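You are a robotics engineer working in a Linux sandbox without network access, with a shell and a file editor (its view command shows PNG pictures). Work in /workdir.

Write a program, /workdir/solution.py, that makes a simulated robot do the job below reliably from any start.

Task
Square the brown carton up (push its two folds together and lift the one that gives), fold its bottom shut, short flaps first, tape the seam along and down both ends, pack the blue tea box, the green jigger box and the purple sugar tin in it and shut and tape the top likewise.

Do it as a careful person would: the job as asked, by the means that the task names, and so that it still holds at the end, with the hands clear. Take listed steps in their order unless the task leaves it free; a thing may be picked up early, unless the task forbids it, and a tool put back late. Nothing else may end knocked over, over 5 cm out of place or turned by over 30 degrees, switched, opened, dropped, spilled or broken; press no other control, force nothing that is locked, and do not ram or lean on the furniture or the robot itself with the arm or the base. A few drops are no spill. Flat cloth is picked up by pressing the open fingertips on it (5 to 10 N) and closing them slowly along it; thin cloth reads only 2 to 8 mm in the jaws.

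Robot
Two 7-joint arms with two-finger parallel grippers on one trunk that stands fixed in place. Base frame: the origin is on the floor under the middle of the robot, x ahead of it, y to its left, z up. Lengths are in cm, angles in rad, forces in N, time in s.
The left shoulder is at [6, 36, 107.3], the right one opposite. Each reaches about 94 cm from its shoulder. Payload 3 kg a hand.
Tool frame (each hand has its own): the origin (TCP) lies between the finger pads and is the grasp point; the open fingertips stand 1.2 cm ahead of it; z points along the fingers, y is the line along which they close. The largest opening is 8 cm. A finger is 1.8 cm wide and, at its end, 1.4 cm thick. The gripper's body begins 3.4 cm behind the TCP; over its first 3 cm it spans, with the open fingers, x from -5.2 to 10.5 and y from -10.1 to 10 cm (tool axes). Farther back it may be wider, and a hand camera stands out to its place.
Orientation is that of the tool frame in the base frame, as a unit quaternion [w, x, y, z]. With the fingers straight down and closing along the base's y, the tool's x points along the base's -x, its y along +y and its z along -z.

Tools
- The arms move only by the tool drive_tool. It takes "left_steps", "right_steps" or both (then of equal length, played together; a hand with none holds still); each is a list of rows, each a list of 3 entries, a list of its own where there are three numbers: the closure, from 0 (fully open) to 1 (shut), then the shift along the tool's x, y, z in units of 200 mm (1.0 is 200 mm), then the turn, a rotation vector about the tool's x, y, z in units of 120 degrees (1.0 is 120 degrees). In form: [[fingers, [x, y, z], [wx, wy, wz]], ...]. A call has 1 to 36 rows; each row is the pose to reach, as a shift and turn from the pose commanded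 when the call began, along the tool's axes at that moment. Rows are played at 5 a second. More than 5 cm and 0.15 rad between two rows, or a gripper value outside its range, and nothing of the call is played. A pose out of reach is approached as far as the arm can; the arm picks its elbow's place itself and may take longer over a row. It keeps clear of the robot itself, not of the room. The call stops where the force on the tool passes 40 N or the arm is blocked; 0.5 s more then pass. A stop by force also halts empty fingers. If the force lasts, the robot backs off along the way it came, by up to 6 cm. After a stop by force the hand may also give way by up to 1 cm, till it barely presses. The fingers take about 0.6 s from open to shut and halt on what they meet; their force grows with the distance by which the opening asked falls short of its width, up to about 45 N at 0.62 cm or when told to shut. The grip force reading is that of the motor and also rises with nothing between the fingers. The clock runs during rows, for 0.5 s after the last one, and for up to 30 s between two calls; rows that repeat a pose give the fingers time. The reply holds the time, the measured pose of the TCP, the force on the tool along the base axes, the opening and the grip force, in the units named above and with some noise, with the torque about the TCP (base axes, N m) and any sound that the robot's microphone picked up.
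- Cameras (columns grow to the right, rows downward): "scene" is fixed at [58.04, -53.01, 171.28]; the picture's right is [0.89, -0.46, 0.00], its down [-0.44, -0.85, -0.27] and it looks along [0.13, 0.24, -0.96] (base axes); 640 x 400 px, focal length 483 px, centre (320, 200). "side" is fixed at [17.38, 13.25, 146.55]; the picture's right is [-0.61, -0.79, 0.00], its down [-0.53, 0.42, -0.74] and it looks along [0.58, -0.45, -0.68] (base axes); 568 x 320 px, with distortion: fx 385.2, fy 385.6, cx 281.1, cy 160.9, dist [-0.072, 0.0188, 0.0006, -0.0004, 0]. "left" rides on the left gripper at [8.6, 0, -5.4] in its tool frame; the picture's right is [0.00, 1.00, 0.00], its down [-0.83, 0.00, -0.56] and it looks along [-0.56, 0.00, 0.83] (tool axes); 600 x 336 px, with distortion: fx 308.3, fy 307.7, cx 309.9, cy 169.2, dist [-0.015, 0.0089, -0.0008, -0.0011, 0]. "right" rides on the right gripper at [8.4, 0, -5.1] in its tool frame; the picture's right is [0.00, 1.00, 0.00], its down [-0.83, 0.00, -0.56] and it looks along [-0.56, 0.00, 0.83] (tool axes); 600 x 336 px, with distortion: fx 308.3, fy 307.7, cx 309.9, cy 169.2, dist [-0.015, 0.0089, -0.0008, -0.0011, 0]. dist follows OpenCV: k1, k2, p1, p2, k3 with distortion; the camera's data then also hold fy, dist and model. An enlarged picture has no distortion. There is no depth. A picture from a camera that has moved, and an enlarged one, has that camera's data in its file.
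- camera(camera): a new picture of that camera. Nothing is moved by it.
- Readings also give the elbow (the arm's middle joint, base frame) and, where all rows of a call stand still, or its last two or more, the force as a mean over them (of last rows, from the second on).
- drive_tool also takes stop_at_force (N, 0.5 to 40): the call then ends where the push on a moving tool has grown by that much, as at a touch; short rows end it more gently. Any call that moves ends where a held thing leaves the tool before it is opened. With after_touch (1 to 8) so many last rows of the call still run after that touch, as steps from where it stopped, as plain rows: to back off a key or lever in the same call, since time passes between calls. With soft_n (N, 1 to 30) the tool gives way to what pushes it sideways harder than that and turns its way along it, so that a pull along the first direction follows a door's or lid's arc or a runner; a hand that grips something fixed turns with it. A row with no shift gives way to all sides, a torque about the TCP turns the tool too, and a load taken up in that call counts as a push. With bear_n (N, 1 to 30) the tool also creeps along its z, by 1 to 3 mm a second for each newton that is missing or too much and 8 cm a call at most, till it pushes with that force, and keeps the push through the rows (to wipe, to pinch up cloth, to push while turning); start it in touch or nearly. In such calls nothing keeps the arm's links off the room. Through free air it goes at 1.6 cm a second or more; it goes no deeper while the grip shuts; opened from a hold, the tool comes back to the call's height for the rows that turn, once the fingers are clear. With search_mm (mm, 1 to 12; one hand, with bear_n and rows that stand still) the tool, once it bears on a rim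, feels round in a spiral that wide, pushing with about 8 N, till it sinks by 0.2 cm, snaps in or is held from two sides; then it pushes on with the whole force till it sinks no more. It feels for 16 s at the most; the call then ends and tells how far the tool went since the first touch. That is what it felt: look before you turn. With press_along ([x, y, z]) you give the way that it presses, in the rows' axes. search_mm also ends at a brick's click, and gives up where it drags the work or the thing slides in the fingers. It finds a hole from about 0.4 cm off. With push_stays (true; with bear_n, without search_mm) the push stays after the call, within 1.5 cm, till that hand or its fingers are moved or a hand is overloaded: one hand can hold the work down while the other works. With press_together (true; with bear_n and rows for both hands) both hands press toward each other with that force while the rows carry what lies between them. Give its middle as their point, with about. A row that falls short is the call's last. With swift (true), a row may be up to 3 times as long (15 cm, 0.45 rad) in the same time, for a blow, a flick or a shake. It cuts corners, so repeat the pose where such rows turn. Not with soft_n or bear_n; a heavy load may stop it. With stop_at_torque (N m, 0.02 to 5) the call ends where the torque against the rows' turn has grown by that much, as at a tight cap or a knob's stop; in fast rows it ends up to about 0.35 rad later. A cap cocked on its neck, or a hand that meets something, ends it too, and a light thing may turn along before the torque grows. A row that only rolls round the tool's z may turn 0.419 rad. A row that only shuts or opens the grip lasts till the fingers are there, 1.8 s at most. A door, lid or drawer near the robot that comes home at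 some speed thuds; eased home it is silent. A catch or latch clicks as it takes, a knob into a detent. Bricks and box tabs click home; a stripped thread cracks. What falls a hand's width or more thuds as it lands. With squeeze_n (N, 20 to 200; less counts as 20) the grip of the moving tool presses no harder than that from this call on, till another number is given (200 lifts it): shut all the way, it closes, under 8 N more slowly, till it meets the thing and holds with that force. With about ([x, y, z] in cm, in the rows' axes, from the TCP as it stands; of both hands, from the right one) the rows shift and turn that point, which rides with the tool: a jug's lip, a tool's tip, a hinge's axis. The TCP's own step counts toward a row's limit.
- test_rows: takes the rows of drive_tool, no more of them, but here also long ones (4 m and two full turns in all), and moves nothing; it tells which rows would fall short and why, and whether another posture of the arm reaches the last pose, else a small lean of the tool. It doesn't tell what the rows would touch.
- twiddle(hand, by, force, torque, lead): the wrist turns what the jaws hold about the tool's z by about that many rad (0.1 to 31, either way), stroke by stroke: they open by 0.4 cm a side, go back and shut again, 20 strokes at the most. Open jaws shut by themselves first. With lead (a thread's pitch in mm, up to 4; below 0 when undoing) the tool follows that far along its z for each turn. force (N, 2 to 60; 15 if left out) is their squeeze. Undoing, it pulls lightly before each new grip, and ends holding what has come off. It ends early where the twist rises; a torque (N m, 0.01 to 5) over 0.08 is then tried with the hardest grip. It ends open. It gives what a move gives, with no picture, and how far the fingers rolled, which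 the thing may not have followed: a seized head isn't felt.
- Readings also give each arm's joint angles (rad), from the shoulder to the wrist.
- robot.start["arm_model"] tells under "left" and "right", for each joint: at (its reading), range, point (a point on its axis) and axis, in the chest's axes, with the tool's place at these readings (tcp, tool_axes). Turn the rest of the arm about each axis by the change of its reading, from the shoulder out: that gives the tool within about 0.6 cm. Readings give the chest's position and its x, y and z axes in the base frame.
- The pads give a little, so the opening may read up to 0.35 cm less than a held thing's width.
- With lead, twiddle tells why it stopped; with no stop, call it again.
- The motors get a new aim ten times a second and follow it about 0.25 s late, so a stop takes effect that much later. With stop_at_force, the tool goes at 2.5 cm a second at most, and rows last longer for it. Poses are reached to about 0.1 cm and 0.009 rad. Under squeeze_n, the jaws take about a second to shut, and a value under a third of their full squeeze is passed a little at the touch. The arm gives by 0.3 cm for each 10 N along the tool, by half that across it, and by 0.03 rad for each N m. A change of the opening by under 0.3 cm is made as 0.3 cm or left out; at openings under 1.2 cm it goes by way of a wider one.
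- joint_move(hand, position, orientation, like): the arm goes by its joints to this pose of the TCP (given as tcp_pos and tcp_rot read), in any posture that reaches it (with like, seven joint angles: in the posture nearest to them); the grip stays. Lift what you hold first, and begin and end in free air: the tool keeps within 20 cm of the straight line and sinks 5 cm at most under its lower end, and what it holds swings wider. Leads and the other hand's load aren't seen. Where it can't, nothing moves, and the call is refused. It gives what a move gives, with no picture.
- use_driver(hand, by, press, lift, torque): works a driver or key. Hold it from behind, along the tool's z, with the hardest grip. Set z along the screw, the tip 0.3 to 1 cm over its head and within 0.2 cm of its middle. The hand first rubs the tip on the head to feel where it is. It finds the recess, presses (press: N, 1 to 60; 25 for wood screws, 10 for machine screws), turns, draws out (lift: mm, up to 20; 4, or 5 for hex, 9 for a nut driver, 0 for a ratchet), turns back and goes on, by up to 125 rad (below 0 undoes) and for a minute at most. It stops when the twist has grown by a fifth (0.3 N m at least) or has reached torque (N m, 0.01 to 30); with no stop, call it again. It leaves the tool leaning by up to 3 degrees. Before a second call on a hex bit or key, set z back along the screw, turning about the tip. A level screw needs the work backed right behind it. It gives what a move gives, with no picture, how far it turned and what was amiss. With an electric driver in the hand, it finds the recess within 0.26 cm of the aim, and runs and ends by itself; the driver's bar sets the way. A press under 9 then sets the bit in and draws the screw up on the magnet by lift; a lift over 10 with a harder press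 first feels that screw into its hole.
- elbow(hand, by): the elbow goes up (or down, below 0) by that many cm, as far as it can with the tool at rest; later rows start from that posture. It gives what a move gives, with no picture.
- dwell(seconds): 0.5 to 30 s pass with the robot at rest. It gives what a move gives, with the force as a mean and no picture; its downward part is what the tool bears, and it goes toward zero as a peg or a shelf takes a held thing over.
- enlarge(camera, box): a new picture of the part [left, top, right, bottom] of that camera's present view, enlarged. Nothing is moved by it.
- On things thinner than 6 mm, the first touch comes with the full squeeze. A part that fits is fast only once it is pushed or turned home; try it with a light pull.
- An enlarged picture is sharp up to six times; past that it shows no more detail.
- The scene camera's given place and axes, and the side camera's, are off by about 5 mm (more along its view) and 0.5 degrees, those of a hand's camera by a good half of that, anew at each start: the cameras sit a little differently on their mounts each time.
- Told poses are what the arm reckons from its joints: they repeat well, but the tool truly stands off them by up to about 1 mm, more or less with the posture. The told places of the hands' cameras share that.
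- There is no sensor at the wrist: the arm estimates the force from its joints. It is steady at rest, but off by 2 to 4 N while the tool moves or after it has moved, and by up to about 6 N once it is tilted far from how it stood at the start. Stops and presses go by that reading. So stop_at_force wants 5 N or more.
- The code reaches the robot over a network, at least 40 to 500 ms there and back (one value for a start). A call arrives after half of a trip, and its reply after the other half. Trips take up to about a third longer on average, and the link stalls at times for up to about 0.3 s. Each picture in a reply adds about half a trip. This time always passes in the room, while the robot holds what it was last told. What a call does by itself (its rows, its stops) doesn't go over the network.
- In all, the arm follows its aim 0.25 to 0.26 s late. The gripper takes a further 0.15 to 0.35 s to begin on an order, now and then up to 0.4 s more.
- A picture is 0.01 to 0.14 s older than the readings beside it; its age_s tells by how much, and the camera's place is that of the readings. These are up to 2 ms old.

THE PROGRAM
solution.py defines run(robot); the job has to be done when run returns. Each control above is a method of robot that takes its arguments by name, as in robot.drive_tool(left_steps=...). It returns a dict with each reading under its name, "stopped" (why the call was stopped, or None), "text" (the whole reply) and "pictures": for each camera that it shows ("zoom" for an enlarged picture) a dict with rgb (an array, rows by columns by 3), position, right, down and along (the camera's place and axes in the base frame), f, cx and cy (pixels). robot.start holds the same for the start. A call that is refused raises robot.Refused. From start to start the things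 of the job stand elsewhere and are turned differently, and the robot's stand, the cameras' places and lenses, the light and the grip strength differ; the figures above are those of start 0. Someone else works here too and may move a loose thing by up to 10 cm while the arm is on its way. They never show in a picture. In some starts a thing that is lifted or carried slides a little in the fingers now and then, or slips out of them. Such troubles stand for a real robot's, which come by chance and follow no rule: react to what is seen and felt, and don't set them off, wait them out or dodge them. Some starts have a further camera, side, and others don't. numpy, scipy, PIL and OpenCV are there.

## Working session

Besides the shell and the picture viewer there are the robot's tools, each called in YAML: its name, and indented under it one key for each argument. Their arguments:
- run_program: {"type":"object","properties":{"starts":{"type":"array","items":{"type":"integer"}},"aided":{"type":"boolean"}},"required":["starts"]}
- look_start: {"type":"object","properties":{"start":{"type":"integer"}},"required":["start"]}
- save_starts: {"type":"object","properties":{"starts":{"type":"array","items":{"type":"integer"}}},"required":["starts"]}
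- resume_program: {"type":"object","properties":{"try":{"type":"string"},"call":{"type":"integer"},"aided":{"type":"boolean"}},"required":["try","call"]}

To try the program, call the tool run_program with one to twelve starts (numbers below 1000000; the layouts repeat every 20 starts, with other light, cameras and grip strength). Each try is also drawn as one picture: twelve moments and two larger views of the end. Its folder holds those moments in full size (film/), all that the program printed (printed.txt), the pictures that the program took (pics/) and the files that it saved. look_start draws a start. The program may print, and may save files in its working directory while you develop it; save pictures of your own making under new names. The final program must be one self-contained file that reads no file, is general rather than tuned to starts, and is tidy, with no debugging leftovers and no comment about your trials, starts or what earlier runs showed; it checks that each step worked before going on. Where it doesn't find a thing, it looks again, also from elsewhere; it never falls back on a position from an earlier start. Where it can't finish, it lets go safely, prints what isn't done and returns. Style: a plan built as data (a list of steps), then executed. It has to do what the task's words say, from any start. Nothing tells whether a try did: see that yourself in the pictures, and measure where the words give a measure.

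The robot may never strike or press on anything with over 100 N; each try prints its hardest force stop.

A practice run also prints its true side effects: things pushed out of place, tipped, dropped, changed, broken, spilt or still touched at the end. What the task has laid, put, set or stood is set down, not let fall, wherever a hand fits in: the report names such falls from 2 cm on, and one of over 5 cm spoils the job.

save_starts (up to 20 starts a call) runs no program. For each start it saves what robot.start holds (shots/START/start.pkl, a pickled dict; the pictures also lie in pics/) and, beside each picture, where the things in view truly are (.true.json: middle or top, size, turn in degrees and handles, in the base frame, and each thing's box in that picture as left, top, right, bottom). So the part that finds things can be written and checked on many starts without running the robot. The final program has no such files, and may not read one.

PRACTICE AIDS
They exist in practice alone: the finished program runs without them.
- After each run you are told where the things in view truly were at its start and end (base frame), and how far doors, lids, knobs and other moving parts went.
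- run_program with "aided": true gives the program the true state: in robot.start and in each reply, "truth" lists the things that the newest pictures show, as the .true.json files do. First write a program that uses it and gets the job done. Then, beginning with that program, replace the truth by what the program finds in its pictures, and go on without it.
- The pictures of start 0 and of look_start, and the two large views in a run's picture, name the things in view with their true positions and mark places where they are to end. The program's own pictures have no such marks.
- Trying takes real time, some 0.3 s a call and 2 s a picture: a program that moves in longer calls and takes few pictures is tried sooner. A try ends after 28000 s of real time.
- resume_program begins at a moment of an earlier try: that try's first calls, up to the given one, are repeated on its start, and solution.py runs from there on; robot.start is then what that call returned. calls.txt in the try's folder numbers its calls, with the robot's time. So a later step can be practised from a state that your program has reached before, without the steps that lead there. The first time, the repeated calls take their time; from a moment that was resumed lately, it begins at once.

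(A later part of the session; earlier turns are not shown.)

```bash
cd /workdir && sed -n 1,480p prog/d_job.py
```

```text
# ---------------------------------------------------------------- poses of the hands

def clasp(side, middle, across, half, gap, roll):
    """One of two hands whose fingertips press opposite walls, rolled about the line between them."""
    slope = 13 * cosd(roll)
    out = half + gap + TIP * cosd(slope) + TIP_HALF * abs(sind(slope))
    return (middle + side * across * out + rot(across, -roll) @ Z * TIP * sind(slope),
            facing(side, across, slope, 1, roll))


class Flaps:
    """A pair of opposite flaps, one for each hand. Their angle is 0 when upright and 90 when shut."""

    def __init__(self, carton, top, pair):
        self.span, depth = FLAPS[pair]
        self.middle = carton.at(z=top - depth)
        self.across = carton.ex if pair == 'short' else -carton.ey

    def axes(self, side, angle):
        """The hinge, the way along the flap and the normal of its outer face."""
        out = side * self.across
        return self.middle + out * self.span, Z * cosd(angle) - out * sind(angle), Z * sind(angle) + out * cosd(angle)

    def on_face(self, side, angle, radius, slope, gap=0.0, camera=-1, face=1):
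        """Fingertips on the outer face (or the inner one, -1), this far from the hinge."""
        hinge, along, normal = self.axes(side, angle)
        R = facing(side, self.across, slope, camera)
        corner = vec(TIP_HALF * np.clip(-6 * face * (R[:, 0] @ normal), -1, 1), 0, TIP)
        return hinge + along * radius + face * normal * (BOARD / 2 + gap) - R @ corner, R

    def under_finger(self, side, angle, radius, gap=0.0):
        """One fingertip of an open hand on the outer face. The hand is in line with the seam and leans outward,
        so that it fits between the other two flaps."""
        hinge, along, normal = self.axes(side, angle)
        aside = np.cross(Z, self.across)
        lean = rot(aside, side * 20)
        corner = -side * self.across * (4 + TIP_THICK * np.interp(angle, (60, 80), (1, 0))) - Z * TIP
        return hinge + along * radius + normal * (BOARD / 2 + gap) - lean @ corner, lean @ frame(-Z, -aside)

    def on_edge(self, side, angle, slope, gap=0.0):
        """The sides of the fingers against the flap's end, the fingertips 2 cm below it."""
        hinge, along, normal = self.axes(side, angle)
        R = facing(side, self.across, slope, -1)
        return hinge + along * FLAP_LENGTH + normal * BOARD / 2 + R @ vec(TIP_HALF, 0, 2 - TIP) + side * self.across * gap, R


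def by_butt(gun, turn=0, pitch=0, lift=0.0, tilt=0):
    """A hand on the end of the tape gun's handle, which is raised about the nose by the pitch.
    The hand is turned against the gun, and tilts toward its nose."""
    place, length = gun.place, GUN_NOSE[0] - GUN_BUTT[0]
    p = gun.at(GUN_BUTT) + place.ex * length * (1 - cosd(pitch)) + Z * (length * sind(pitch) + lift + 0.3)
    return p, rot(place.ey, -tilt) @ upright(place.yaw + turn)


def clearance(points, blocks):
    """How far the points keep from things (place, size) that stand on the table."""
    gaps = [np.inf]
    for place, size in blocks:
        d = points - place.at(z=size[2] / 2)
        beyond = np.abs(np.column_stack([d @ place.ex, d @ place.ey, d[:, 2]])) - np.array(size) / 2
        gaps.append((np.linalg.norm(np.maximum(beyond, 0), axis=1) + np.minimum(beyond.max(axis=1), 0)).min())
    return min(gaps)


class Grasp:
    """A way of holding one of the things. Turn is the hand's yaw against the thing's, back its offset from the middle."""

    BODY = np.array([(x, y, -3.4) for x in (-3.2, 0, 3.2) for y in np.linspace(-10, 10, 11)]
                    + [(x, y, -3.4) for x in (-5.2, 6.7, 10.5) for y in (-2.1, 0, 2.1)])

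    def __init__(self, name, hand, turn, pitch=0, roll=0, back=0.0, depth=2.2, skew=0, slack=2.4):
        self.name, self.hand, self.turn, self.skew = name, hand, turn, skew
        self.pitch, self.roll, self.back, self.depth = pitch, roll, back, depth
        self.opening = min(8.0, SIZES[name][1] + slack + 0.12 * abs(skew) + 0.1 * abs(roll))
        self.closure = 1 - self.opening / 8

    def pose(self, place, held=False):
        """The hand's pose; once held, the thing has lined up with the pads."""
        yaw = place.yaw + self.turn
        p = place.at(z=SIZES[self.name][2] - self.depth + TIP * cosd(self.pitch) + 0.02 * abs(self.roll)) - heading(yaw) * self.back
        if held:
            return p, upright(yaw, self.pitch)
        return p - heading(yaw + 90) * 0.047 * self.roll, upright(yaw + self.skew, self.pitch, self.roll)

    def clear(self, place, blocks, held=False):
        """Whether the open hand keeps off the table and the other things."""
        p, R = self.pose(place, held)
        fingers = np.array([(x, side * (self.opening / 2 + out), z) for x in (-TIP_HALF, TIP_HALF) for side in (-1, 1)
                            for out, z in ((0, TIP), (TIP_THICK, TIP), (2.0, -1.0), (2.6, -3.4))])
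        body = p + self.BODY @ R.T
        points = np.vstack([body, p + fingers @ R.T])
        return (points[:, 2].min() > TABLE + 0.3 and clearance(points, blocks) > 0.4
                and (held or clearance(body, [(place, SIZES[self.name])]) > 0.3))


def moving_grasps(name):
    """Ways to take a thing wherever it stands, the plainest first."""
    round_thing = name == TIN
    ways = itertools.product(HANDS, range(0, 360, 20 if round_thing else 180), (0,) if round_thing else (0, -11, 11, -22, 22),
                             (0, -10, 10, -20, 20, -30, 30, 40, 48), (0, -9, 9, -17, 17), (0, 1) if round_thing else (0, -2, 2, 3))
    ways = [way for way in ways if not (round_thing and way[5] and way[3] < 30)]

    def awkwardness(way):
        hand, _, skew, pitch, roll, back = way
        return 45 * (hand == 'right') + 2 * abs(skew) + abs(pitch) + 2.5 * abs(roll) + 8 * abs(back)
    return (Grasp(name, hand, turn, pitch, roll, back, skew=skew)
            for hand, turn, skew, pitch, roll, back in sorted(ways, key=awkwardness))


def touches(name):
    """Ways to put the fingertips on top of a thing."""
    return (Grasp(name, hand, turn, pitch, back=back, depth=0, slack=-3.2)
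            for pitch, back in ((0, 0), (12, 0), (24, 0), (24, 0.8), (32, 0.8)) for hand in HANDS for turn in range(0, 360, 15))


def packing_grasps(name):
    """The hand stops at the rim. What goes to the carton's floor is held by its top, and with one end low."""
    if name == TIN:
        ways = [(turn, 0, 0, 0, 0.8) for turn in range(180, 540, 20)]
    elif name == BLUE:
        ways = [(turn, 24, roll, 2.7, 1.4) for roll in (0, -6, 6) for turn in (0, 180)]
    else:
        ways = [(turn, pitch, roll) for pitch in (0, 8, -8, 15, -15) for roll in (0, -6, 6) for turn in (0, 180)]
    return (Grasp(name, 'left', *way, slack=slack) for slack in (2.4, 1.4) for way in ways)


# ---------------------------------------------------------------- the job

class Bench:
    """Where the work is done: as near to the robot as the table's edge allows."""

    def __init__(self, edge):
        self.edge, x = edge, max(66.5, edge + 9)
        y = np.interp(x, (66.5, 72), (-9, -2))
        self.flat = Place(x, y - 4, -85)          # the flat carton's lower long wall, ex toward the fold that gives
        self.taping = Place(x, min(y, -6), -20)   # the standing carton, ex along its seam
        self.packing = Place(max(66.5, edge + 5), -9, -20)
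        self.aside = Place(x, 4, -20)             # out of the way of the right arm
        first = max(60, edge + 3.2)
        self.shelf = [Place(x, y, yaw) for y in (25, 22)
                      for xs in (np.linspace(first, min(first + 20, 83.7), 3), np.arange(first, 86, 0.5))
                      for yaw in (90, 270) for x in xs]
        self.relay = [Place(x + dx, y, yaw) for y in (0, 4, -4, 8, -8, 12) for dx in (0, -3, 3, 6) for yaw in range(0, 360, 45)]


UPRIGHT, SQUARE, SHUT = (0, 0), (88, 88), (90, 90)


class Job:
    """The steps of the job. Each begins and ends with the hands off the work, and raises Trouble if it fails."""

    def __init__(self, robot):
        self.rig = Rig(robot)
        self.sight = Sight(self.rig)
        self.failures = (Trouble, robot.Refused)
        self.bench = self.carton = self.gun = self.gun_home = self.held = None
        self.form, self.items = FLAT, {}
        self.gun_tilt = self.gun_seat = self.gun_slid = 0

    @property
    def top(self):
        return self.form.top

    @property
    def headroom(self):
        """A height at which a hand, and a box in it, pass over the carton and the things."""
        return 14 if self.form == FLAT else self.top + 11

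    # ---- looking

    def survey(self):
        sight = self.sight
        self.rig.rest()
        sight.edge = sight.search('table\'s edge', sight.table_edge)
        self.bench = Bench(sight.edge)
        self.items = {name: sight.item(sight.pictures, name) or sight.search(name, sight.item, name) for name in SIZES}
        self.carton = sight.flat(sight.pictures) or sight.search('flat carton', sight.flat)

    def close_in(self, approach, place, cm, degrees, what, finder, *arguments):
        """Brings the hands up to a thing and looks again from there, since it may have been moved meanwhile.
        Where the hands hide it, it has to be seen twice in the same place from elsewhere."""
        confirmed = False
        for _ in range(6):
            approach(place)
            seen = finder(self.sight.look(), *arguments, place)
            if seen.near(place, cm, degrees) if seen else confirmed:
                return seen or place
            found = seen or self.sight.search(what, finder, *arguments, place)
            place, confirmed = found, found.near(place, cm, degrees)
        raise Trouble('the %s does not stay where it is seen' % what)

    def close_in_on_carton(self, approach, cm=1.2, degrees=5):
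        def to(place):
            self.carton = place
            approach()
        self.carton = self.close_in(to, self.carton, cm, degrees, 'carton', self.sight.carton, self.form)

    def confirm(self, complaint, form, place=None):
        """Checks that the carton has come to this form and place."""
        place = place or self.carton
        if not self.looks_like(form, place):
            self.rig.rest()
            need(self.looks_like(form, place), complaint)
        self.form, self.carton = form, place
        self.carton = self.sight.carton(self.sight.pictures, form, place) or self.sight.search('carton', self.sight.carton, form, place)

    def looks_like(self, form, place):
        """Whether the pictures speak no more for the carton's old form, or for any one flap's old angle."""
        sight, old = self.sight, self.form
        place = sight.carton(sight.look(), form, place) or place
        if isinstance(old, Standing) and old.top == form.top and old != form:
            others = [form.with_flap(pair, k, angle).shape(place) for pair in FLAPS
                      for k, angle in enumerate(getattr(old, pair)) if angle != getattr(form, pair)[k]]
        else:
            others = [old.shape(sight.carton(sight.pictures, old, self.carton) or self.carton)] * (old != form)
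        return all(sight.prefers(sight.pictures, place, form.shape(place), other) > -0.4 for other in others)

    # ---- the three things

    def blocks(self, but):
        """All that stands on the table, but one thing."""
        if self.form == FLAT:
            carton = [(self.carton.shifted(SHORT_PANEL / 2), (32, 23.4, 1.2))]
        else:
            carton = [(self.carton, (31.5, 13, 11.5)), (self.carton, (19, 27, 11.5))]
        return carton + [(place, SIZES[name]) for name, place in self.items.items() if name != but]

    def choose(self, grasps, place, held=False):
        """The first of the grasps that is clear of other things and within reach, also from above."""
        rig = self.rig
        for grasp in grasps:
            arm, pose = rig.arm[grasp.hand], grasp.pose(place, held)
            if (arm.spare(*pose) > 0.5 and grasp.clear(place, self.blocks(grasp.name), held)
                    and all(arm.posture(*rig.above(grasp.hand, *pose, height)) is not None for height in (0, self.headroom))):
                return grasp
        return None

    def hover(self, hand, p, R, closure, height, over):
        """Brings a hand above a pose, by a way that clears whatever is lower than `over`."""
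        rig = self.rig
        now, turned = rig.aim[hand]
        if np.linalg.norm((p - now)[:2]) > 3 or np.linalg.norm(rotvec_of(turned.T @ R)) > 0.3:
            rig.rise([hand], over)
            rig.travel({hand: rig.above(hand, p, R, over)}, closure)
        rig.go(hand, p + Z * height, R, closure)

    def reach_for(self, name, grasps):
        """Brings a hand over a thing, ready for the first of the grasps that will do, and gives that grasp."""
        chosen = []

        def approach(place):
            self.items[name] = place
            grasp = self.choose(itertools.chain(chosen, grasps(name)), place)
            need(grasp, 'no hand can get at the %s' % name)
            chosen[:] = [grasp]
            self.rig.rest([h for h in HANDS if h != grasp.hand])
            self.hover(grasp.hand, *grasp.pose(place), grasp.closure, 5.5, self.headroom)
        self.items[name] = self.close_in(approach, self.items[name], 1.0, 8, name, self.sight.item, name)
        return chosen[0]

    def take(self, name, grasps):
        rig, grasp = self.rig, self.reach_for(name, grasps)
        p, R = grasp.pose(self.items[name])
        with rig.retracing():
            rig.go(grasp.hand, p + Z * 4, R)
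            rig.descend(grasp.hand, p, name)
        rig.jaws(grasp.hand, 1, squeeze_n=20)
        self.held = grasp
        self.check_hold()
        rig.shift(grasp.hand, Z * 3)
        self.check_hold()
        return grasp

    def room(self, name, place):
        """How far a thing would keep from all else, there."""
        length, width, _ = SIZES[name]
        outline = [place.at(x * length, y * width, 1) for x in np.linspace(-0.5, 0.5, 5) for y in (-0.5, 0, 0.5)]
        return clearance(np.array(outline), self.blocks(name))

    def slide(self, name):
        """Slides a thing that no hand can grasp to a freer and nearer place."""
        rig, touch = self.rig, self.reach_for(name, touches)
        place = self.items[name]
        p, R = touch.pose(place)

        def merit(way):
            *passing, last = (Place(*(place.c + way * share)[:2], place.yaw) for share in (0.3, 0.6, 1))
            possible = (all(self.room(name, spot) > 0 for spot in passing) and rig.arm[touch.hand].spare(p + way, R) > 0.5
                        and last.c[0] > self.bench.edge + 3 and last.c[1] < 30)
            return possible, min(self.room(name, last), 3.5) - 0.1 * last.c[0]
        way = max((heading(yaw) * 6 for yaw in range(0, 360, 15)), key=merit)
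        need(merit(way)[0], 'the %s is hemmed in' % name)
        rig.go(touch.hand, p + Z * 2, R)
        rig.drag(touch.hand, p, 7, way)
        rig.rise([touch.hand], 12)
        self.items[name] = self.sight.search(name, self.sight.item, name, Place(*(place.c + way)[:2], place.yaw))

    def move_item(self, name):
        if self.choose(moving_grasps(name), self.items[name]):
            self.take(name, moving_grasps)
            self.set_down()
        else:
            self.slide(name)

    def check_hold(self):
        grasp = self.held
        if not 3.3 < self.rig.width(grasp.hand) < 6.8:
            self.held = None
            self.rig.jaws(grasp.hand, 0)
            raise Trouble('the %s is not in the fingers' % grasp.name)

    def set_down(self):
        """Sets the held thing on a free spot, or else back where it was."""
        rig, grasp = self.rig, self.held
        spot = self.free_spot(grasp)
        place = spot or self.items[grasp.name]
        p, R = grasp.pose(place, held=spot is not None)
        self.hover(grasp.hand, p, R, None, 2.2, self.headroom)
        self.check_hold()
        rig.go(grasp.hand, p - Z * 0.5, step=0.25, stop_at_force=7)
        rig.jaws(grasp.hand, grasp.closure)
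        self.held, self.items[grasp.name] = None, place
        rig.rise([grasp.hand], 12)

    def free_spot(self, grasp):
        """Where the held thing can be set down: on the left for good, or by the right hand for the left one."""
        name = grasp.name
        for spots, room in [(self.bench.shelf, 3.5), (self.bench.shelf, 2.8)] * (grasp.hand == 'left') + [(self.bench.relay, 3.5)]:
            for spot in (spot.shifted(turn=-grasp.turn) for spot in spots):
                if self.room(name, spot) > room and self.choose([grasp], spot, held=True) and self.choose(packing_grasps(name), spot):
                    return spot
        return None

    def aside(self, name):
        place = self.items[name]
        return place.c[1] > 20 and self.choose(packing_grasps(name), place) is not None

    def see_items(self):
        sight = self.sight
        self.rig.rest()
        sight.look()
        self.items = {name: sight.item(sight.pictures, name, place) or sight.search(name, sight.item, name, place)
                      for name, place in self.items.items()}

    def make_room(self):
        """Sets the three things aside, in a row on the left; what only the right hand reaches is handed on."""
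        for _ in range(10):
            if all(map(self.aside, self.items)):
                self.see_items()
            waiting = [name for name in self.items if not self.aside(name)]
            if not waiting:
                return
            ways = [self.choose(moving_grasps(name), self.items[name]) for name in waiting]
            ways = sorted(filter(None, ways), key=lambda g: (g.hand, -self.items[g.name].c[1]))
            self.move_item(ways[0].name if ways else waiting[0])
        raise Trouble('the things are still in the way')

    # ---- the flat carton

    def drag(self):
        """Slides the flat carton toward its place under the fingertips: one hand fetches it, two turn it."""
        rig, goal = self.rig, self.bench.flat.shifted(SHORT_PANEL / 2)
        far = self.carton.shifted(SHORT_PANEL / 2).distance(goal) > 4
        hands, spread = (('right',), 0) if far else (HANDS, 9)
        turn = 0 if far else np.clip(wrap(goal.yaw - self.carton.yaw), -50, 50)

        def pose(hand, share, height):
            out = SIDE[hand] * heading(-90 + turn * (share - 0.5))
            p = self.carton.shifted(SHORT_PANEL / 2).toward(goal, share).at(z=TIP + height) + out * spread
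            return rig.within_reach(hand, p, upright(bearing(out), 0 if far else -12))

        def approach():
            rig.rest([h for h in HANDS if h not in hands])
            rig.rise(hands, 14)
            rig.travel({h: pose(h, 0, 12) for h in hands}, 0.5)
            rig.play({h: [pose(h, 0, 4)] for h in hands})
        self.close_in_on_carton(approach, 2, 8)
        rig.play({h: [pose(h, 0, 1.9)] for h in hands}, step=1.0)
        free = rig.forces()
        rig.play({h: [pose(h, 0, 0.65)] for h in hands}, step=0.25)
        sunk = rig.bear(hands, -Z, free, 9)
        rig.play({h: [pose(h, k, 0.65 - sunk[h]) for k in np.linspace(0, 1, 16)] for h in hands}, step=1.5)
        rig.rise(hands, 20)
        expected = Place(*goal.c[:2], self.carton.yaw + turn).shifted(-SHORT_PANEL / 2)
        self.carton = self.sight.search('flat carton', self.sight.flat, expected)

    def lay_out(self):
        for _ in range(9):
            if self.carton.near(self.bench.flat, 2.5, 7):
                return
            self.drag()
        raise Trouble('the flat carton does not follow the fingers')

    def fold_pose(self, side, opened, press=0.0, lift=0.0, lean=None, roll=None):
        """A hand at one fold of the carton, whose walls are opened by this angle while it rolls on its lower edge."""
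        if roll is None:
            level = bearing((LONG_PANEL + SHORT_PANEL * cosd(opened), SHORT_PANEL * sind(opened)))
            roll = level * np.interp(opened, (12, 50), (0, 1)) + np.interp(opened, (100, 148), (0, 15))
        if side < 0:
            x, z = LONG_PANEL * (0.5 - cosd(roll)), LONG_PANEL * sind(roll)
            lean = np.interp(opened, (30, 110, 148), (0, 28, 39)) if lean is None else lean
        else:
            x, z = LONG_PANEL / 2 + SHORT_PANEL * cosd(opened - roll), SHORT_PANEL * sind(opened - roll)
            lean = np.interp(opened, (30, 110), (0, 10))
        R = rot(self.carton.ey, side * lean) @ frame(-Z, side * self.carton.ex)
        below = np.interp(opened, (15, 50), (0.27 if side < 0 else 0.65, 0.8))
        touch = vec(-TIP_HALF - BOARD * min(1, opened / 50), 0, TIP - below)
        return self.carton.at(x - side * press, 0, BOARD + z + lift) - R @ touch, R

    def squeeze(self, free):
        return np.mean([self.rig.push(h, -SIDE[h] * self.carton.ex, free) for h in HANDS])

    def square_up(self):
        """Pushes the two folds together, lifts the one that gives and folds the walls on till they stay square."""
        rig = self.rig

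        def approach():
            self.lay_out()
            rig.rise(HANDS, 14)
            rig.travel({h: self.fold_pose(SIDE[h], 2, -1.3, 13) for h in HANDS}, 0.35)
            rig.both(self.fold_pose, [(2, -1.3, 4)])
        approach()
        self.close_in_on_carton(approach)
        with rig.retracing():
            rig.both(self.fold_pose, [(2, -1.3, 2), (2, -1.3, 1.5)], step=1.0)
            free = rig.forces()
            rig.both(self.fold_pose, [(2, -1.3)], step=0.25)
            need(all(rig.push(h, -Z, free) < 8 for h in HANDS), 'a hand came down on the carton')
            press = 1.0
            for _ in range(4):
                rig.both(self.fold_pose, [(2, press)], step=0.25)
                lack = 33 - self.squeeze(free)
                if abs(lack) < 1.5:
                    break
                press += min(0.6, 0.038 * lack)
            need(lack < 10, 'the folds are not between the fingers')
            rig.both(self.fold_pose, [(a, np.interp(a, (6, 15, 30), (press, 0.9, 0.3))) for a in (*range(3, 13), *range(14, 31, 2))])
            for angles in np.array_split((*range(33, 133, 3), 134, 136), 9):
                need(self.squeeze(free) < 20, 'the folds do not give')
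                rig.both(self.fold_pose, [(a, np.interp(a, (30, 45), (0.3, 0))) for a in angles])
        rig.wait(12)
        rig.both(self.fold_pose, (132, 128, 124, 120))
        rig.both(self.fold_pose, [(120 - 24 * k, 0, 0, np.interp(k, (0, 0.5, 1), (31, 40, 35)), 47.7 - 41.7 * k)
                                  for k in np.linspace(0.1, 1, 10)])
        rig.play({h: [(rig.aim[h][0] + SIDE[h] * self.carton.ex * (3 - SIDE[h]),)] for h in HANDS}, step=0.4)
        rig.play({h: [(rig.aim[h][0] * (1, 1, 0) + SIDE[h] * self.carton.ex * 3 + Z * (TABLE + 25),)] for h in HANDS})
        self.confirm('the carton has not opened', TUBE)

    # ---- the squared carton

    def grip_walls(self, pose, across):
        """Closes both hands, standing 1 cm off, on the walls."""
        rig = self.rig
        free = rig.forces()
        rig.both(pose, [-0.45], step=0.25)
        need(np.mean([rig.push(h, -SIDE[h] * across, free) for h in HANDS]) > 3, 'the carton is not between the hands')

    def stand_up(self):
        """Lifts the tube between the fingertips and stands it with the bottom flaps up."""
        rig, goal = self.rig, Place(*self.bench.taping.c[:2], self.bench.flat.yaw)

        def pose(side, gap, turned=0, height=HALF_WIDTH):
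            place = self.carton.toward(goal, turned / 90)
            middle = place.at(z=height) + rot(place.ex, -turned) @ (1.2 * Z - 1.5 * place.ey)
            return clasp(side, middle, place.ex, HALF_LENGTH, gap, turned - 25)

        def approach():
            rig.rise(HANDS, 25)
            rig.travel({h: (self.carton.at(SIDE[h] * 19, 0, 25), facing(SIDE[h], self.carton.ex, 55, 1)) for h in HANDS}, 0.35)
            rig.both(pose, [(4, 0, 12), (3.5, 0, HALF_WIDTH)])
        self.close_in_on_carton(approach)
        with rig.retracing():
            rig.both(pose, [1.2], step=1.0)
            self.grip_walls(pose, self.carton.ex)
            rig.both(pose, [(-0.45, a, min(15, 10 + a / 6)) for a in range(0, 91, 6)] + [(-0.45, 90, 12.3)], step=2)
        rig.both(pose, [(-0.45, 90, 11.7), (1, 90, 11.7)], step=0.25)
        rig.both(pose, [(5, 90, 13)])
        rig.play({h: [(goal.at(SIDE[h] * 19, 0, 27), facing(SIDE[h], goal.ex, 40, 1))] for h in HANDS})
```

```bash
cd /workdir && sed -n 480,980p prog/d_job.py
```

```text
        rig.play({h: [(goal.at(SIDE[h] * 19, 0, 27), facing(SIDE[h], goal.ex, 40, 1))] for h in HANDS})
        self.confirm('the carton does not stand', Standing(BOTTOM_UP, UPRIGHT, UPRIGHT), goal)

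    def flaps(self, pair):
        """The flaps as the hands work on them: those of the top a little off their middles, within easier reach."""
        nearer = (0, 0) if self.top != TOP_UP else (0, -3) if pair == 'short' else (-3.5, 0)
        return Flaps(self.carton.shifted(*nearer), self.top, pair)

    def fold_short_flaps(self, pose, sure, deepest):
        """Folds them far past square and holds them there, so that they spring back to about level.
        Beyond the sure angle a flap may meet what is packed, so each hand goes on only while it finds room."""
        rig, angles = self.rig, dict.fromkeys(HANDS, sure)
        free = rig.forces()
        with rig.retracing():
            rig.both(pose, np.linspace(0, sure, 30))
            for _ in range((deepest - sure) // 4):
                angles = {h: a + 4 * (np.linalg.norm(rig.force(h) - free[h]) < 12) for h, a in angles.items()}
                rig.play({h: [pose(SIDE[h], a)] for h, a in angles.items()})
        rig.wait(15)
        rig.both(pose, range(sure, 30, -10))
        self.draw_back()
        self.confirm('a short flap has not stayed down', self.form._replace(short=SQUARE))

    def fold_bottom_short_flaps(self):
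        def pose(side, angle, gap=0):
            radius = np.interp(angle, (0, 45, 90, 120, 159), (4.5, 3.8, 2.5, 2.7, 4.1))
            return self.flaps('short').under_finger(side, angle, radius, gap)
        self.come_down(lambda side: pose(side, 0, 2), 0)
        self.fold_short_flaps(pose, 141, 153)

    def turn_carton(self):
        """Turns the carton on the table by one of its long flaps, so that the tape gun can follow its seam."""
        rig, goal = self.rig, self.bench.taping

        def pose(share, lift):
            place = self.carton.toward(goal, share)
            return place.at(0, -FLAPS['long'][0], self.top + 4.9 + lift), upright(place.yaw)

        def approach():
            rig.rest(['left'])
            rig.rise(['right'], self.top + 13)
            rig.travel({'right': pose(0, 8)}, 0.5)
            rig.go('right', *pose(0, 4.5))
        self.close_in_on_carton(approach)
        with rig.retracing():
            rig.go('right', *pose(0, 3.5))
            rig.descend('right', pose(0, 0)[0], 'flap')
            rig.jaws('right', 1, 5, squeeze_n=20)
            need(0.1 < rig.width('right') < 0.8, 'the flap is not in the fingers')
            rig.play({'right': [pose(k, 0.1) for k in np.linspace(0, 1, 14)]})
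        rig.jaws('right', 0.5, 4)
        rig.go('right', *pose(1, 8))
        self.carton = self.sight.search('carton', self.sight.carton, self.form, goal)
        need(self.carton.near(goal, 2.5, 7), 'the carton has not turned along')

    def come_down(self, pose, closure):
        """Brings both hands over the carton's flaps and then down to their first poses."""
        rig = self.rig

        def approach():
            rig.rise(HANDS, self.top + 11)
            rig.travel({h: rig.above(h, *pose(SIDE[h]), self.top + 11) for h in HANDS}, closure)
        self.close_in_on_carton(approach)
        rig.play({h: [rig.above(h, *pose(SIDE[h]), self.top + 9.5), pose(SIDE[h])] for h in HANDS}, step=2.5)

    def draw_back(self):
        """Takes both hands up over the flaps and apart."""
        rig = self.rig
        rig.rise(HANDS, self.top + 11)
        rig.play({h: [(rig.aim[h][0] - SIDE[h] * 9 * Y,)] for h in HANDS})

    def fold_top_short_flaps(self):
        """Pushes them up by their ends, since a push from below would lift the carton, and then folds them in."""
        def at_end(side, angle, gap=0):
            return self.flaps('short').on_edge(side, angle, np.interp(angle, (-50, -10), (88, 75)), gap)

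        def on_face(side, angle):
            return self.flaps('short').on_face(side, angle, np.interp(angle, (0, 45, 90, 130, 159), (4.6, 4, 3, 2.8, 3.2)), 72)
        self.come_down(lambda side: at_end(side, -70, 1.5), 0.7)
        self.rig.both(at_end, range(-70, -9, 5))
        self.fold_short_flaps(on_face, 124, 156)

    def on_long_flap(self, side, angle, gap=0):
        radius, slope = np.interp(angle, (0, 45, 90), (5.3, 4.5, 3.1)), np.interp(angle, (0, 60), (72, 50))
        return self.flaps('long').on_face(side, angle, radius, slope, gap)

    def press_long_flaps(self, hands):
        rig, free = self.rig, self.rig.forces()
        for first in (0, 35, 70):
            rig.both(self.on_long_flap, range(first, min(first + 31, 96), 5), hands)
            need(all(np.linalg.norm(rig.force(h) - free[h]) < 25 for h in hands), 'a long flap is jammed')

    def leave_long_flaps(self, resting):
        self.rig.wait(10)
        self.rig.both(self.on_long_flap, range(90, 20, -10))
        self.draw_back()
        self.confirm('a long flap has not stayed folded', self.form._replace(long=(resting, resting)))

    def fold_bottom_long_flaps(self):
        self.come_down(lambda side: self.on_long_flap(side, 0, 2), 0.1)
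        with self.rig.retracing():
            self.press_long_flaps(HANDS)
        self.leave_long_flaps(53)

    def fold_top_long_flaps(self):
        """The near short flap stands too high over the tin, so the left hand holds it down till the first long flap
        lies over it. While one hand folds, the other one bears on the carton, which would slide away."""
        rig = self.rig

        def on_near_end(lift):
            return Flaps(self.carton.shifted(-6.8), self.top, 'long').on_face(-1, 90, 2.0, 70, lift - 0.4)

        def at_end(side, angle=-92, gap=3):
            return self.flaps('long').on_edge(side, angle, np.interp(angle, (-50, -20), (52, 75)), gap)

        def fold(hand):
            rig.both(at_end, [(angle, 0) for angle in range(-92, -9, 4)], [hand])
            self.press_long_flaps([hand])
        self.come_down(lambda side: at_end(side) if side > 0 else on_near_end(4), 0.55)
        free = rig.forces()
        with rig.retracing():
            rig.go('left', *on_near_end(-0.3), step=0.4)
            rig.bear(['left'], -Z, free, 15)
            fold('right')
            rig.bear(['right'], -Z, free, 14)
            rig.play({'left': [on_near_end(6), rig.above('left', *at_end(-1), self.top + 7), at_end(-1)]}, step=2.5)
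            fold('left')
        self.leave_long_flaps(39)

    def carry(self, goal, form, roll, along=0.0):
        """Lifts the carton between the fingertips, rolls it by this angle on the way, and sets it down."""
        rig = self.rig
        first, last = (5.85 if top == TOP_UP else 11.0 for top in (self.top, form.top))

        def pose(side, gap, share=0, height=first, rolled=None):
            place = self.carton.toward(goal, share)
            return clasp(side, place.at(along, 0, height), -place.ey, HALF_WIDTH, gap, roll * (share - 1) if rolled is None else rolled)

        def over(place, hand, height, slope):
            return place.at(along, -SIDE[hand] * 16, height), facing(SIDE[hand], -place.ey, slope, 1)

        def approach():
            rig.rise(HANDS, self.top + 13)
            rig.travel({h: over(self.carton, h, self.top + 13, 60) for h in HANDS}, 0.35)
            rig.both(pose, [(8, 0, self.top + 7 - a / 45, -a) for a in range(0, roll + 1, 30)] + [4])
        self.close_in_on_carton(approach)
        with rig.retracing():
            rig.both(pose, [1.2], step=1.0)
            self.grip_walls(pose, -self.carton.ey)
            rig.both(pose, [(-0.45, k, 15.5 if roll else last + 0.4) for k in np.linspace(0, 1, 25)] + [(-0.45, 1, last + 0.65)], step=2)
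        rig.both(pose, [(-0.45, 1, last), (1, 1, last)], step=0.25)
        rig.both(pose, [(5, 1, last + 2.2)])
        rig.play({h: [over(goal, h, form.top + 13, 50)] for h in HANDS})
        self.confirm('the carton does not stand as it should', form, goal)

    def turn_over(self):
        self.carry(self.bench.packing, Standing(TOP_UP, UPRIGHT, UPRIGHT), 180)

    def move_carton(self, purpose):
        goal = getattr(self.bench, purpose)
        self.carton = self.sight.search('carton', self.sight.carton, self.form, self.carton)
        if not self.carton.near(goal, 2.5, 6):
            self.carry(goal, self.form, 0, -4)

    def splay_flaps(self, pair, bend):
        """Bends two top flaps outward till they stay out, so that a hand can come down to the rim."""
        rig = self.rig

        def pose(side, angle, gap=0):
            slope = np.interp(angle, (0, 90), (84, 88) if pair == 'short' and side > 0 else (72, 85))
            radius = np.interp(angle, (0, 60, 90, 140), (5, 4.4, 3.5, 3))
            return self.flaps(pair).on_face(side, -angle, radius, slope, gap, face=-1)
        self.come_down(lambda side: pose(side, 0, 0.8), 0.7 if pair == 'short' else 0.5)
        with rig.retracing():
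            rig.both(pose, range(0, bend + 1, 5))
        rig.wait(10)
        rig.both(pose, range(bend - 10, 25, -10))
        self.draw_back()
        self.confirm('a %s flap has not stayed out' % pair, self.form._replace(**{pair: (-0.58 * bend,) * 2}))

    def packed(self, name):
        return self.sight.inside(self.sight.look(), name, self.carton) > 7

    def pack(self, name, along):
        """Sets a thing into the carton, this far along the seam from its middle."""
        rig = self.rig
        rig.rest(['right'])
        if not self.packed(name):
            self.items[name] = self.sight.search(name, self.sight.item, name, self.items[name])
            for _ in range(3):
                if not self.choose(packing_grasps(name), self.items[name]):
                    self.move_item(name)
            self.lower_in(self.take(name, packing_grasps), along)
            need(self.packed(name), 'the %s is not in the carton' % name)
        del self.items[name]

    def lower_in(self, grasp, along):
        rig = self.rig

        def pose(height):
            yaw = self.carton.yaw + (180 if grasp.name == TIN else 90)
            return self.carton.at(along, 0, self.top + height) - heading(yaw) * 0.6 * grasp.back, upright(yaw)

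        def approach():
            rig.rise(['left'], self.top + 11)
            rig.travel({'left': pose(11)})
            self.check_hold()
        self.close_in_on_carton(approach)
        with rig.retracing():
            rig.go('left', *pose(6))
            rig.go('left', *pose(-3.65), step=0.5, stop_at_force=10)
            need(rig.pose('left')[0][2] < TABLE + self.top - 1, 'the %s does not go into the carton' % grasp.name)
        width = rig.width('left')
        rig.jaws('left', 1 - (width + 0.15) / 8, 5)
        rig.jaws('left', 1 - (width + 0.9) / 8)
        self.held = None
        rig.rise(['left'], self.top + 9)

    # ---- the tape

    def gun_pose(self, point, where, axes):
        """The right hand's pose that brings a point of the gun to this place, with the gun's axes so."""
        R = axes * (-1, 1, -1) @ rot(Y, self.gun_tilt)
        return where + axes @ (GUN_GRASP - point) - R[:, 2] * self.gun_slid, R

    def gun_grasp(self, gun):
        """From above, leaning a little where the reach demands it, be it there or at the gun's own place."""
        for self.gun_tilt in (0, -4, -8, -12):
            poses = [self.gun_pose(GUN_MIDDLE, g.middle, g.axes) for g in (gun, self.gun_home)]
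            if all(self.rig.arm['right'].spare(*pose) > 1 for pose in poses):
                break
        return poses[0]

    def roller(self, x, z, lean, y=0):
        """The right hand's pose with the roller at x along the seam and z over the shut flaps, the handle leaning ahead."""
        carton = self.carton
        axes = rot(carton.ey, -lean) @ np.column_stack([-Z, carton.ex, -carton.ey])
        return self.gun_pose(GUN_ROLLER, carton.at(x, y, self.top + z), axes)

    def gun_way(self, gun):
        """The way of the held gun from the table to upright. Its nose stays down till the handle is steep:
        lifted level, it would twist in the fingers."""
        start, end = gun.place.shifted(*GUN_NOSE[:2]), Place(max(69, self.bench.edge + 9), -53, -92)
        stations = [(start.toward(end, k), 68 * max(0, k - 0.25) / 0.75, 0.15) for k in np.linspace(0, 1, 21)]
        stations += [(end.shifted(turn=-8), 80, 5), (Place(end.c[0], -42, -110), 90, 8)]
        return [self.gun_pose(GUN_NOSE, nose.at(z=height), rot(Z, nose.yaw) @ rot(Y, pitch)) for nose, pitch, height in stations]

    def holds_gun(self):
        return self.held is None and self.rig.closure['right'] == 1 and self.rig.width('right') > 1.5

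    def check_gun(self):
        need(self.holds_gun(), 'the tape gun is not in the fingers')

    def close_in_on_gun(self, pose, closure):
        """Brings the right hand over the pose that goes with the gun's place, and gives that pose."""
        side = self.gun.side

        def approach(gun):
            need(gun.side == side, 'the tape gun has turned over')
            self.hover('right', *pose(gun), closure, 6, 27)
        self.gun = self.close_in(approach, self.gun, 1.2, 7, 'tape gun', self.sight.gun)
        return pose(self.gun)

    def grip_handle(self, pose, squeeze):
        rig = self.rig
        p, R = self.close_in_on_gun(pose, 0.3)
        with rig.retracing():
            rig.go('right', p + Z * 4.5, R)
            rig.descend('right', p, 'tape gun')
            rig.jaws('right', 1, 6, squeeze_n=squeeze)
            need(abs(rig.width('right') - HANDLE_WIDTH) < 0.5, 'the handle is not between the fingers')

    def topple_gun(self):
        """Rolls a gun that stands on edge over under the fingertips, with the hand's camera at its low end.
        It tumbles some way, so it is sent toward the table's free middle, if possible onto its side plate."""
        rig, middle = self.rig, vec((self.bench.edge + 95) / 2, -53, TABLE)
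        side = min((1, -1), key=lambda s: np.linalg.norm(self.gun.at(GUN_ROLL) + s * 14 * self.gun.axes[:, 2] - middle) + 2 * s)

        def on_rim(gun):
            low, over = gun.place.yaw + 180 * (gun.pitch > 0), side * gun.axes[:, 2]
            p = gun.at(GUN_ROLL) + over * 1.8 + heading(low) + Z * (5.1 + TIP)
            _, R = rig.within_reach('right', p + over * 9, upright(rig.arm['right'].nearest_yaw(p, low)))
            return rig.within_reach('right', p, R)
        p, _ = self.close_in_on_gun(on_rim, 1)
        arc = ((1.6, 0.1), (3.5, -0.1), (5.5, -0.6), (7.5, -1.6), (9, 0))
        rig.go('right', p + Z * 2)
        rig.drag('right', p, 7, *(side * self.gun.axes[:, 2] * along + Z * up for along, up in arc))

    def pull_gun(self):
        """Draws a gun that lies too far off, or too near the carton, toward a free spot under the fingertips.
        The farther it lies, the more the hand leans and the nearer to the roll's edge it presses."""
        rig, arm = self.rig, self.rig.arm['right']

        def on_roll(gun):
            top = vec(*gun.at(GUN_ROLL)[:2], gun.at(GUN_TAPE)[:, 2].max())
            out = unit((top - arm.shoulder) * (1, 1, 0))
            poses = [(top + Z * TIP - self.carton.ey * 3 * (not gun.on_edge), upright(self.carton.yaw - 90))]
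            for lean, inset in ((12, 2.5), (24, 2.5), (24, 4.2), (32, 4.2), (40, 4.2), (48, 4.4)):
                R = upright(bearing(out), lean)
                poses.append((top - out * inset * (not gun.on_edge) - R @ vec(-TIP_HALF, 0, TIP), R))
            poses = [pose for pose in poses if arm.spare(*pose) > 0.5]
            need(poses, 'the tape gun lies out of reach')
            return poses[0]
        p, R = self.close_in_on_gun(on_roll, 0.7)
        way = (vec(70, -50, 0) - self.gun.at(GUN_GRASP)) * (1, 1, 0)
        way[0] = max(way[0], self.bench.edge + 7.5 - self.gun.at(np.array([GUN_ROLL, GUN_GRASP]))[:, 0].min())
        rig.go('right', p + Z * 2.5, R)
        rig.drag('right', p, 10, unit(way) * min(np.linalg.norm(way), 22))

    def swing_gun(self):
        """Lifts the gun by the end of its handle, where it swivels in a light grip, and lays it on its side plate."""
        rig, goal = self.rig, Gun(Place(max(72, self.bench.edge + 10), -56, -60))
        turn, flip = 180 * (cosd(self.gun.place.yaw - 200) < 0), self.gun.side == PLATE_UP
        self.grip_handle(lambda gun: rig.within_reach('right', *by_butt(gun, turn)), 20)
        try:
            rig.play({'right': [rig.within_reach('right', *by_butt(self.gun, turn, pitch)) for pitch in range(5, 71, 5)]}, step=2)
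            rig.shift('right', Z * 5)
            turn += 180 * flip
            rig.travel({'right': by_butt(goal, turn, 70, 5)})
            rig.go('right', *by_butt(goal, turn, 70, 5, 52 * flip))
            free = rig.forces()
            for pitches in np.array_split(np.arange(70, -1, -2), 6):
                rig.play({'right': [by_butt(goal, turn, a, 0, flip * np.interp(a, (15, 60), (0, 52))) for a in pitches]}, step=1.0)
                need(rig.push('right', -Z, free) < 20, 'the tape gun does not swivel')
        finally:
            rig.jaws('right', 0.3)

    def find_gun(self):
        """Looks for the gun, and sees to it that it lies on its side plate with the handle to hand."""
        rig, sight, arm = self.rig, self.sight, self.rig.arm['right']
        for _ in range(12):
            rig.rise(['right'], 30)
            rig.travel({'right': (sight.GUN_LOOKOUT, upright(180))}, 0.2)
            gun = self.gun = sight.search('tape gun', sight.gun, self.gun)
            self.gun_home = self.gun_home or gun
            handy = gun.side == PLATE_DOWN and -105 < wrap(gun.place.yaw) < 60
            if handy:
                reach = arm.spare(*self.gun_grasp(gun))
            else:
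                reach = min(arm.spare(*by_butt(gun)) + 3, arm.spare(*by_butt(gun, pitch=70, lift=5)))
            beyond = gun.at(GUN_ROLL) - self.carton.c
            if beyond[0] > 14 and beyond[1] > -14 and not self.carton.near(self.bench.aside, 5, 20):
                self.move_carton('aside')
            elif clearance(gun.at(np.array([GUN_ROLL, GUN_BUTT])), self.blocks(None)) < 8 or gun.at(GUN_ROLL)[0] > 84 and not handy:
                self.pull_gun()
            elif gun.on_edge:
                self.topple_gun()
            elif reach < 0.5:
                self.pull_gun()
            elif not handy:
                self.swing_gun()
            else:
                return
        raise Trouble('the tape gun does not come to lie on its side plate')

    def take_gun(self):
        self.gun_slid = 0
        self.grip_handle(self.gun_grasp, 200)
        self.gun_seat = self.sight.handle_depth()
        self.rig.play({'right': self.gun_way(self.gun)}, step=2.5)
        self.check_gun()

    def allow_for_slide(self):
        """Measures how far the gun has slid toward the fingertips, so that the hand's poses make up for it."""
        slid = self.sight.handle_depth() - self.gun_seat
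        self.gun_slid = slid if 0.3 < slid < 4 else 0

    def lay_gun_down(self):
        rig = self.rig
        self.allow_for_slide()
        way = self.gun_way(self.gun_home)[::-1]
        rig.play({'right': [rig.above('right', *way[0], rig.aim['right'][0][2] - TABLE), *way[:2]]}, step=2.5)
        rig.play({'right': way[2:4]}, step=0.7)
        rig.play({'right': way[4:]}, step=2.0)
        rig.jaws('right', 0.3)
        rig.rest()

    def put_gun_back(self):
        """Sees that the gun lies in its place, and puts it there if it does not."""
        for _ in range(3):
            self.gun = self.sight.search('tape gun', self.sight.gun, self.gun_home)
            if self.gun.near(self.gun_home, 3.5, 20):
                return
            self.find_gun()
            self.take_gun()
            self.lay_gun_down()
        raise Trouble('the tape gun is not in its place')

    def hold_down(self, x, y, R):
        """Presses the long flaps shut with the left hand, which also keeps the carton from sliding.
        The fingers close as they sink, so that each keeps to its spot on a flap."""
        rig = self.rig

        def pose(angle, gap=0.0):
            opening = 2 * (FLAPS['long'][0] - 5.0 * sind(angle))
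            return self.carton.at(x, y, self.top + TIP + 5.0 * cosd(angle) + gap), R, max(0, 1 - opening / 8)
        rig.rise(['left'], self.top + 10)
        rig.travel({'left': pose(33, 4.5)[:2]}, 0)
        rig.go('left', *pose(33, 2.5))
        free = rig.forces()
        rig.play({'left': [pose(angle) for angle in range(33, 86, 4)]}, step=0.7)
        rig.go('left', *pose(90, -0.5), step=0.2)
        rig.bear(['left'], -Z, free, 16)

    def roll(self, stations, step=0.5):
        self.rig.play({'right': [self.roller(*station) for station in stations]}, step=step)
        self.check_gun()

    def lay_tape(self):
        """Runs the tape up the far end, along the seam and down the near end, and cuts it.
        The arm gives, so the roller is aimed a little into the walls."""
        rig = self.rig

        def near_end():
            return rot(self.carton.ey, -12) @ upright(self.carton.yaw + 180)

        def approach():
            rig.rise(['left'], self.top + 10)
            rig.travel({'left': (self.carton.at(-7, 0, self.top + 10), near_end())}, 0.2)
        for _ in range(3):
            self.close_in_on_carton(approach)
            self.hold_down(-7, 0, near_end())
            self.carton = self.sight.carton(self.sight.look(), self.form._replace(long=SHUT), self.carton) or self.carton
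            shut = rig.pose('left')[0][2] < TABLE + self.top + TIP + 0.5
            if shut:
                break
        need(shut, 'the long flaps do not shut')
        carton = self.carton
        self.roll([(14, -4.3, 5, -13), (13.5, -4.3, 5)], 3)
        self.allow_for_slide()
        rig.sounds.clear()
        self.roll([(13, -4.3, 5), (9.8, -4.3, 5), (9.8, -4.3, 5), (9.9, -0.6, 5), (10.8, 0.5, 5), (10.5, 1.6, 5), (9.7, 2.6, 5), (8.3, 2.6, 5)])
        free = rig.forces()
        self.roll([(8.3, 1.3, 5)], 0.25)
        z = 1.3 - rig.bear(['right'], -Z, free, 9, give=0.045, limit=1.5)['right']
        self.roll([(6, z, 5)])
        need(rig.heard('rip'), 'the tape did not take on the carton')
        rig.shift('left', Z * 5)
        rig.shift('left', Z * 3 + carton.ey * 20)
        self.roll([(0, z - 0.1, 25), (-8, z - 0.3, 45)], 0.6)
        self.hold_down(-1.5, 5, rot(carton.ex, -25) @ upright(carton.yaw - 90))
        self.roll([(-10, z, 50), (-12.2, z, 55), (-12.2, z - 2, 55), (-9.4, z - 2.4, 55), (-9.4, z - 6.2, 55)], 0.4)
        self.roll([(-13, z - 6.2, 55), (-21, z - 6.2, 35)], 0.6)
        need(rig.heard('snap'), 'the tape is not cut')
        self.form = self.form._replace(long=SHUT)
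        self.roll([(-18, -3, 20, -11), (-4, -3, 5, -19)], 4)
        rig.shift('left', Z * 6)
        rig.shift('left', Z * 5 + carton.ey * 20)

    def tape_seam(self):
        sight = self.sight
        if self.form.long != SHUT or not sight.taped(sight.look(), self.carton, self.top):
            if not self.holds_gun():
                self.find_gun()
                self.move_carton('taping')
                self.take_gun()
            self.lay_tape()
            self.lay_gun_down()
        self.carton = sight.search('carton', sight.carton, self.form, self.carton)
        sight.search('tape on the seam', sight.taped, self.carton, self.top)

    def clear_hands(self):
        self.rig.rest()

    def let_go(self):
        """Puts down what is held and takes the hands away."""
        rig = self.rig
        if self.held:
            self.set_down()
        if self.holds_gun():
            rig.rise(['left'], self.top + 10)
            rig.rest(['left'])
            rig.shift('right', Z * 2 + unit((rig.aim['right'][0] - self.carton.c) * (1, 1, 0)) * 2)
            rig.rise(['right'], self.top + 26)
            self.lay_gun_down()
        rig.rest()


PLAN = [
    ('find the carton and the things', Job.survey),
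    ('set the things aside', Job.make_room),
    ('square the carton up', Job.square_up),
    ('stand the carton bottom up', Job.stand_up),
    ('fold the bottom\'s short flaps', Job.fold_bottom_short_flaps),
    ('turn the bottom\'s seam ahead', Job.turn_carton),
    ('fold the bottom\'s long flaps', Job.fold_bottom_long_flaps),
    ('tape the bottom', Job.tape_seam),
    ('put the tape gun back', Job.put_gun_back),
    ('bring the carton within easy reach', Job.move_carton, 'packing'),
    ('turn the carton over', Job.turn_over),
    ('bend the top\'s long flaps out', Job.splay_flaps, 'long', 135),
    ('bend the top\'s short flaps out', Job.splay_flaps, 'short', 110),
    ('pack the blue tea box', Job.pack, BLUE, 0.6),
    ('pack the green jigger box', Job.pack, GREEN, 0),
    ('pack the purple sugar tin', Job.pack, TIN, -5.75),
    ('fold the top\'s short flaps', Job.fold_top_short_flaps),
    ('fold the top\'s long flaps', Job.fold_top_long_flaps),
    ('tape the top', Job.tape_seam),
    ('put the tape gun back again', Job.put_gun_back),
    ('clear the hands', Job.clear_hands),
]
```

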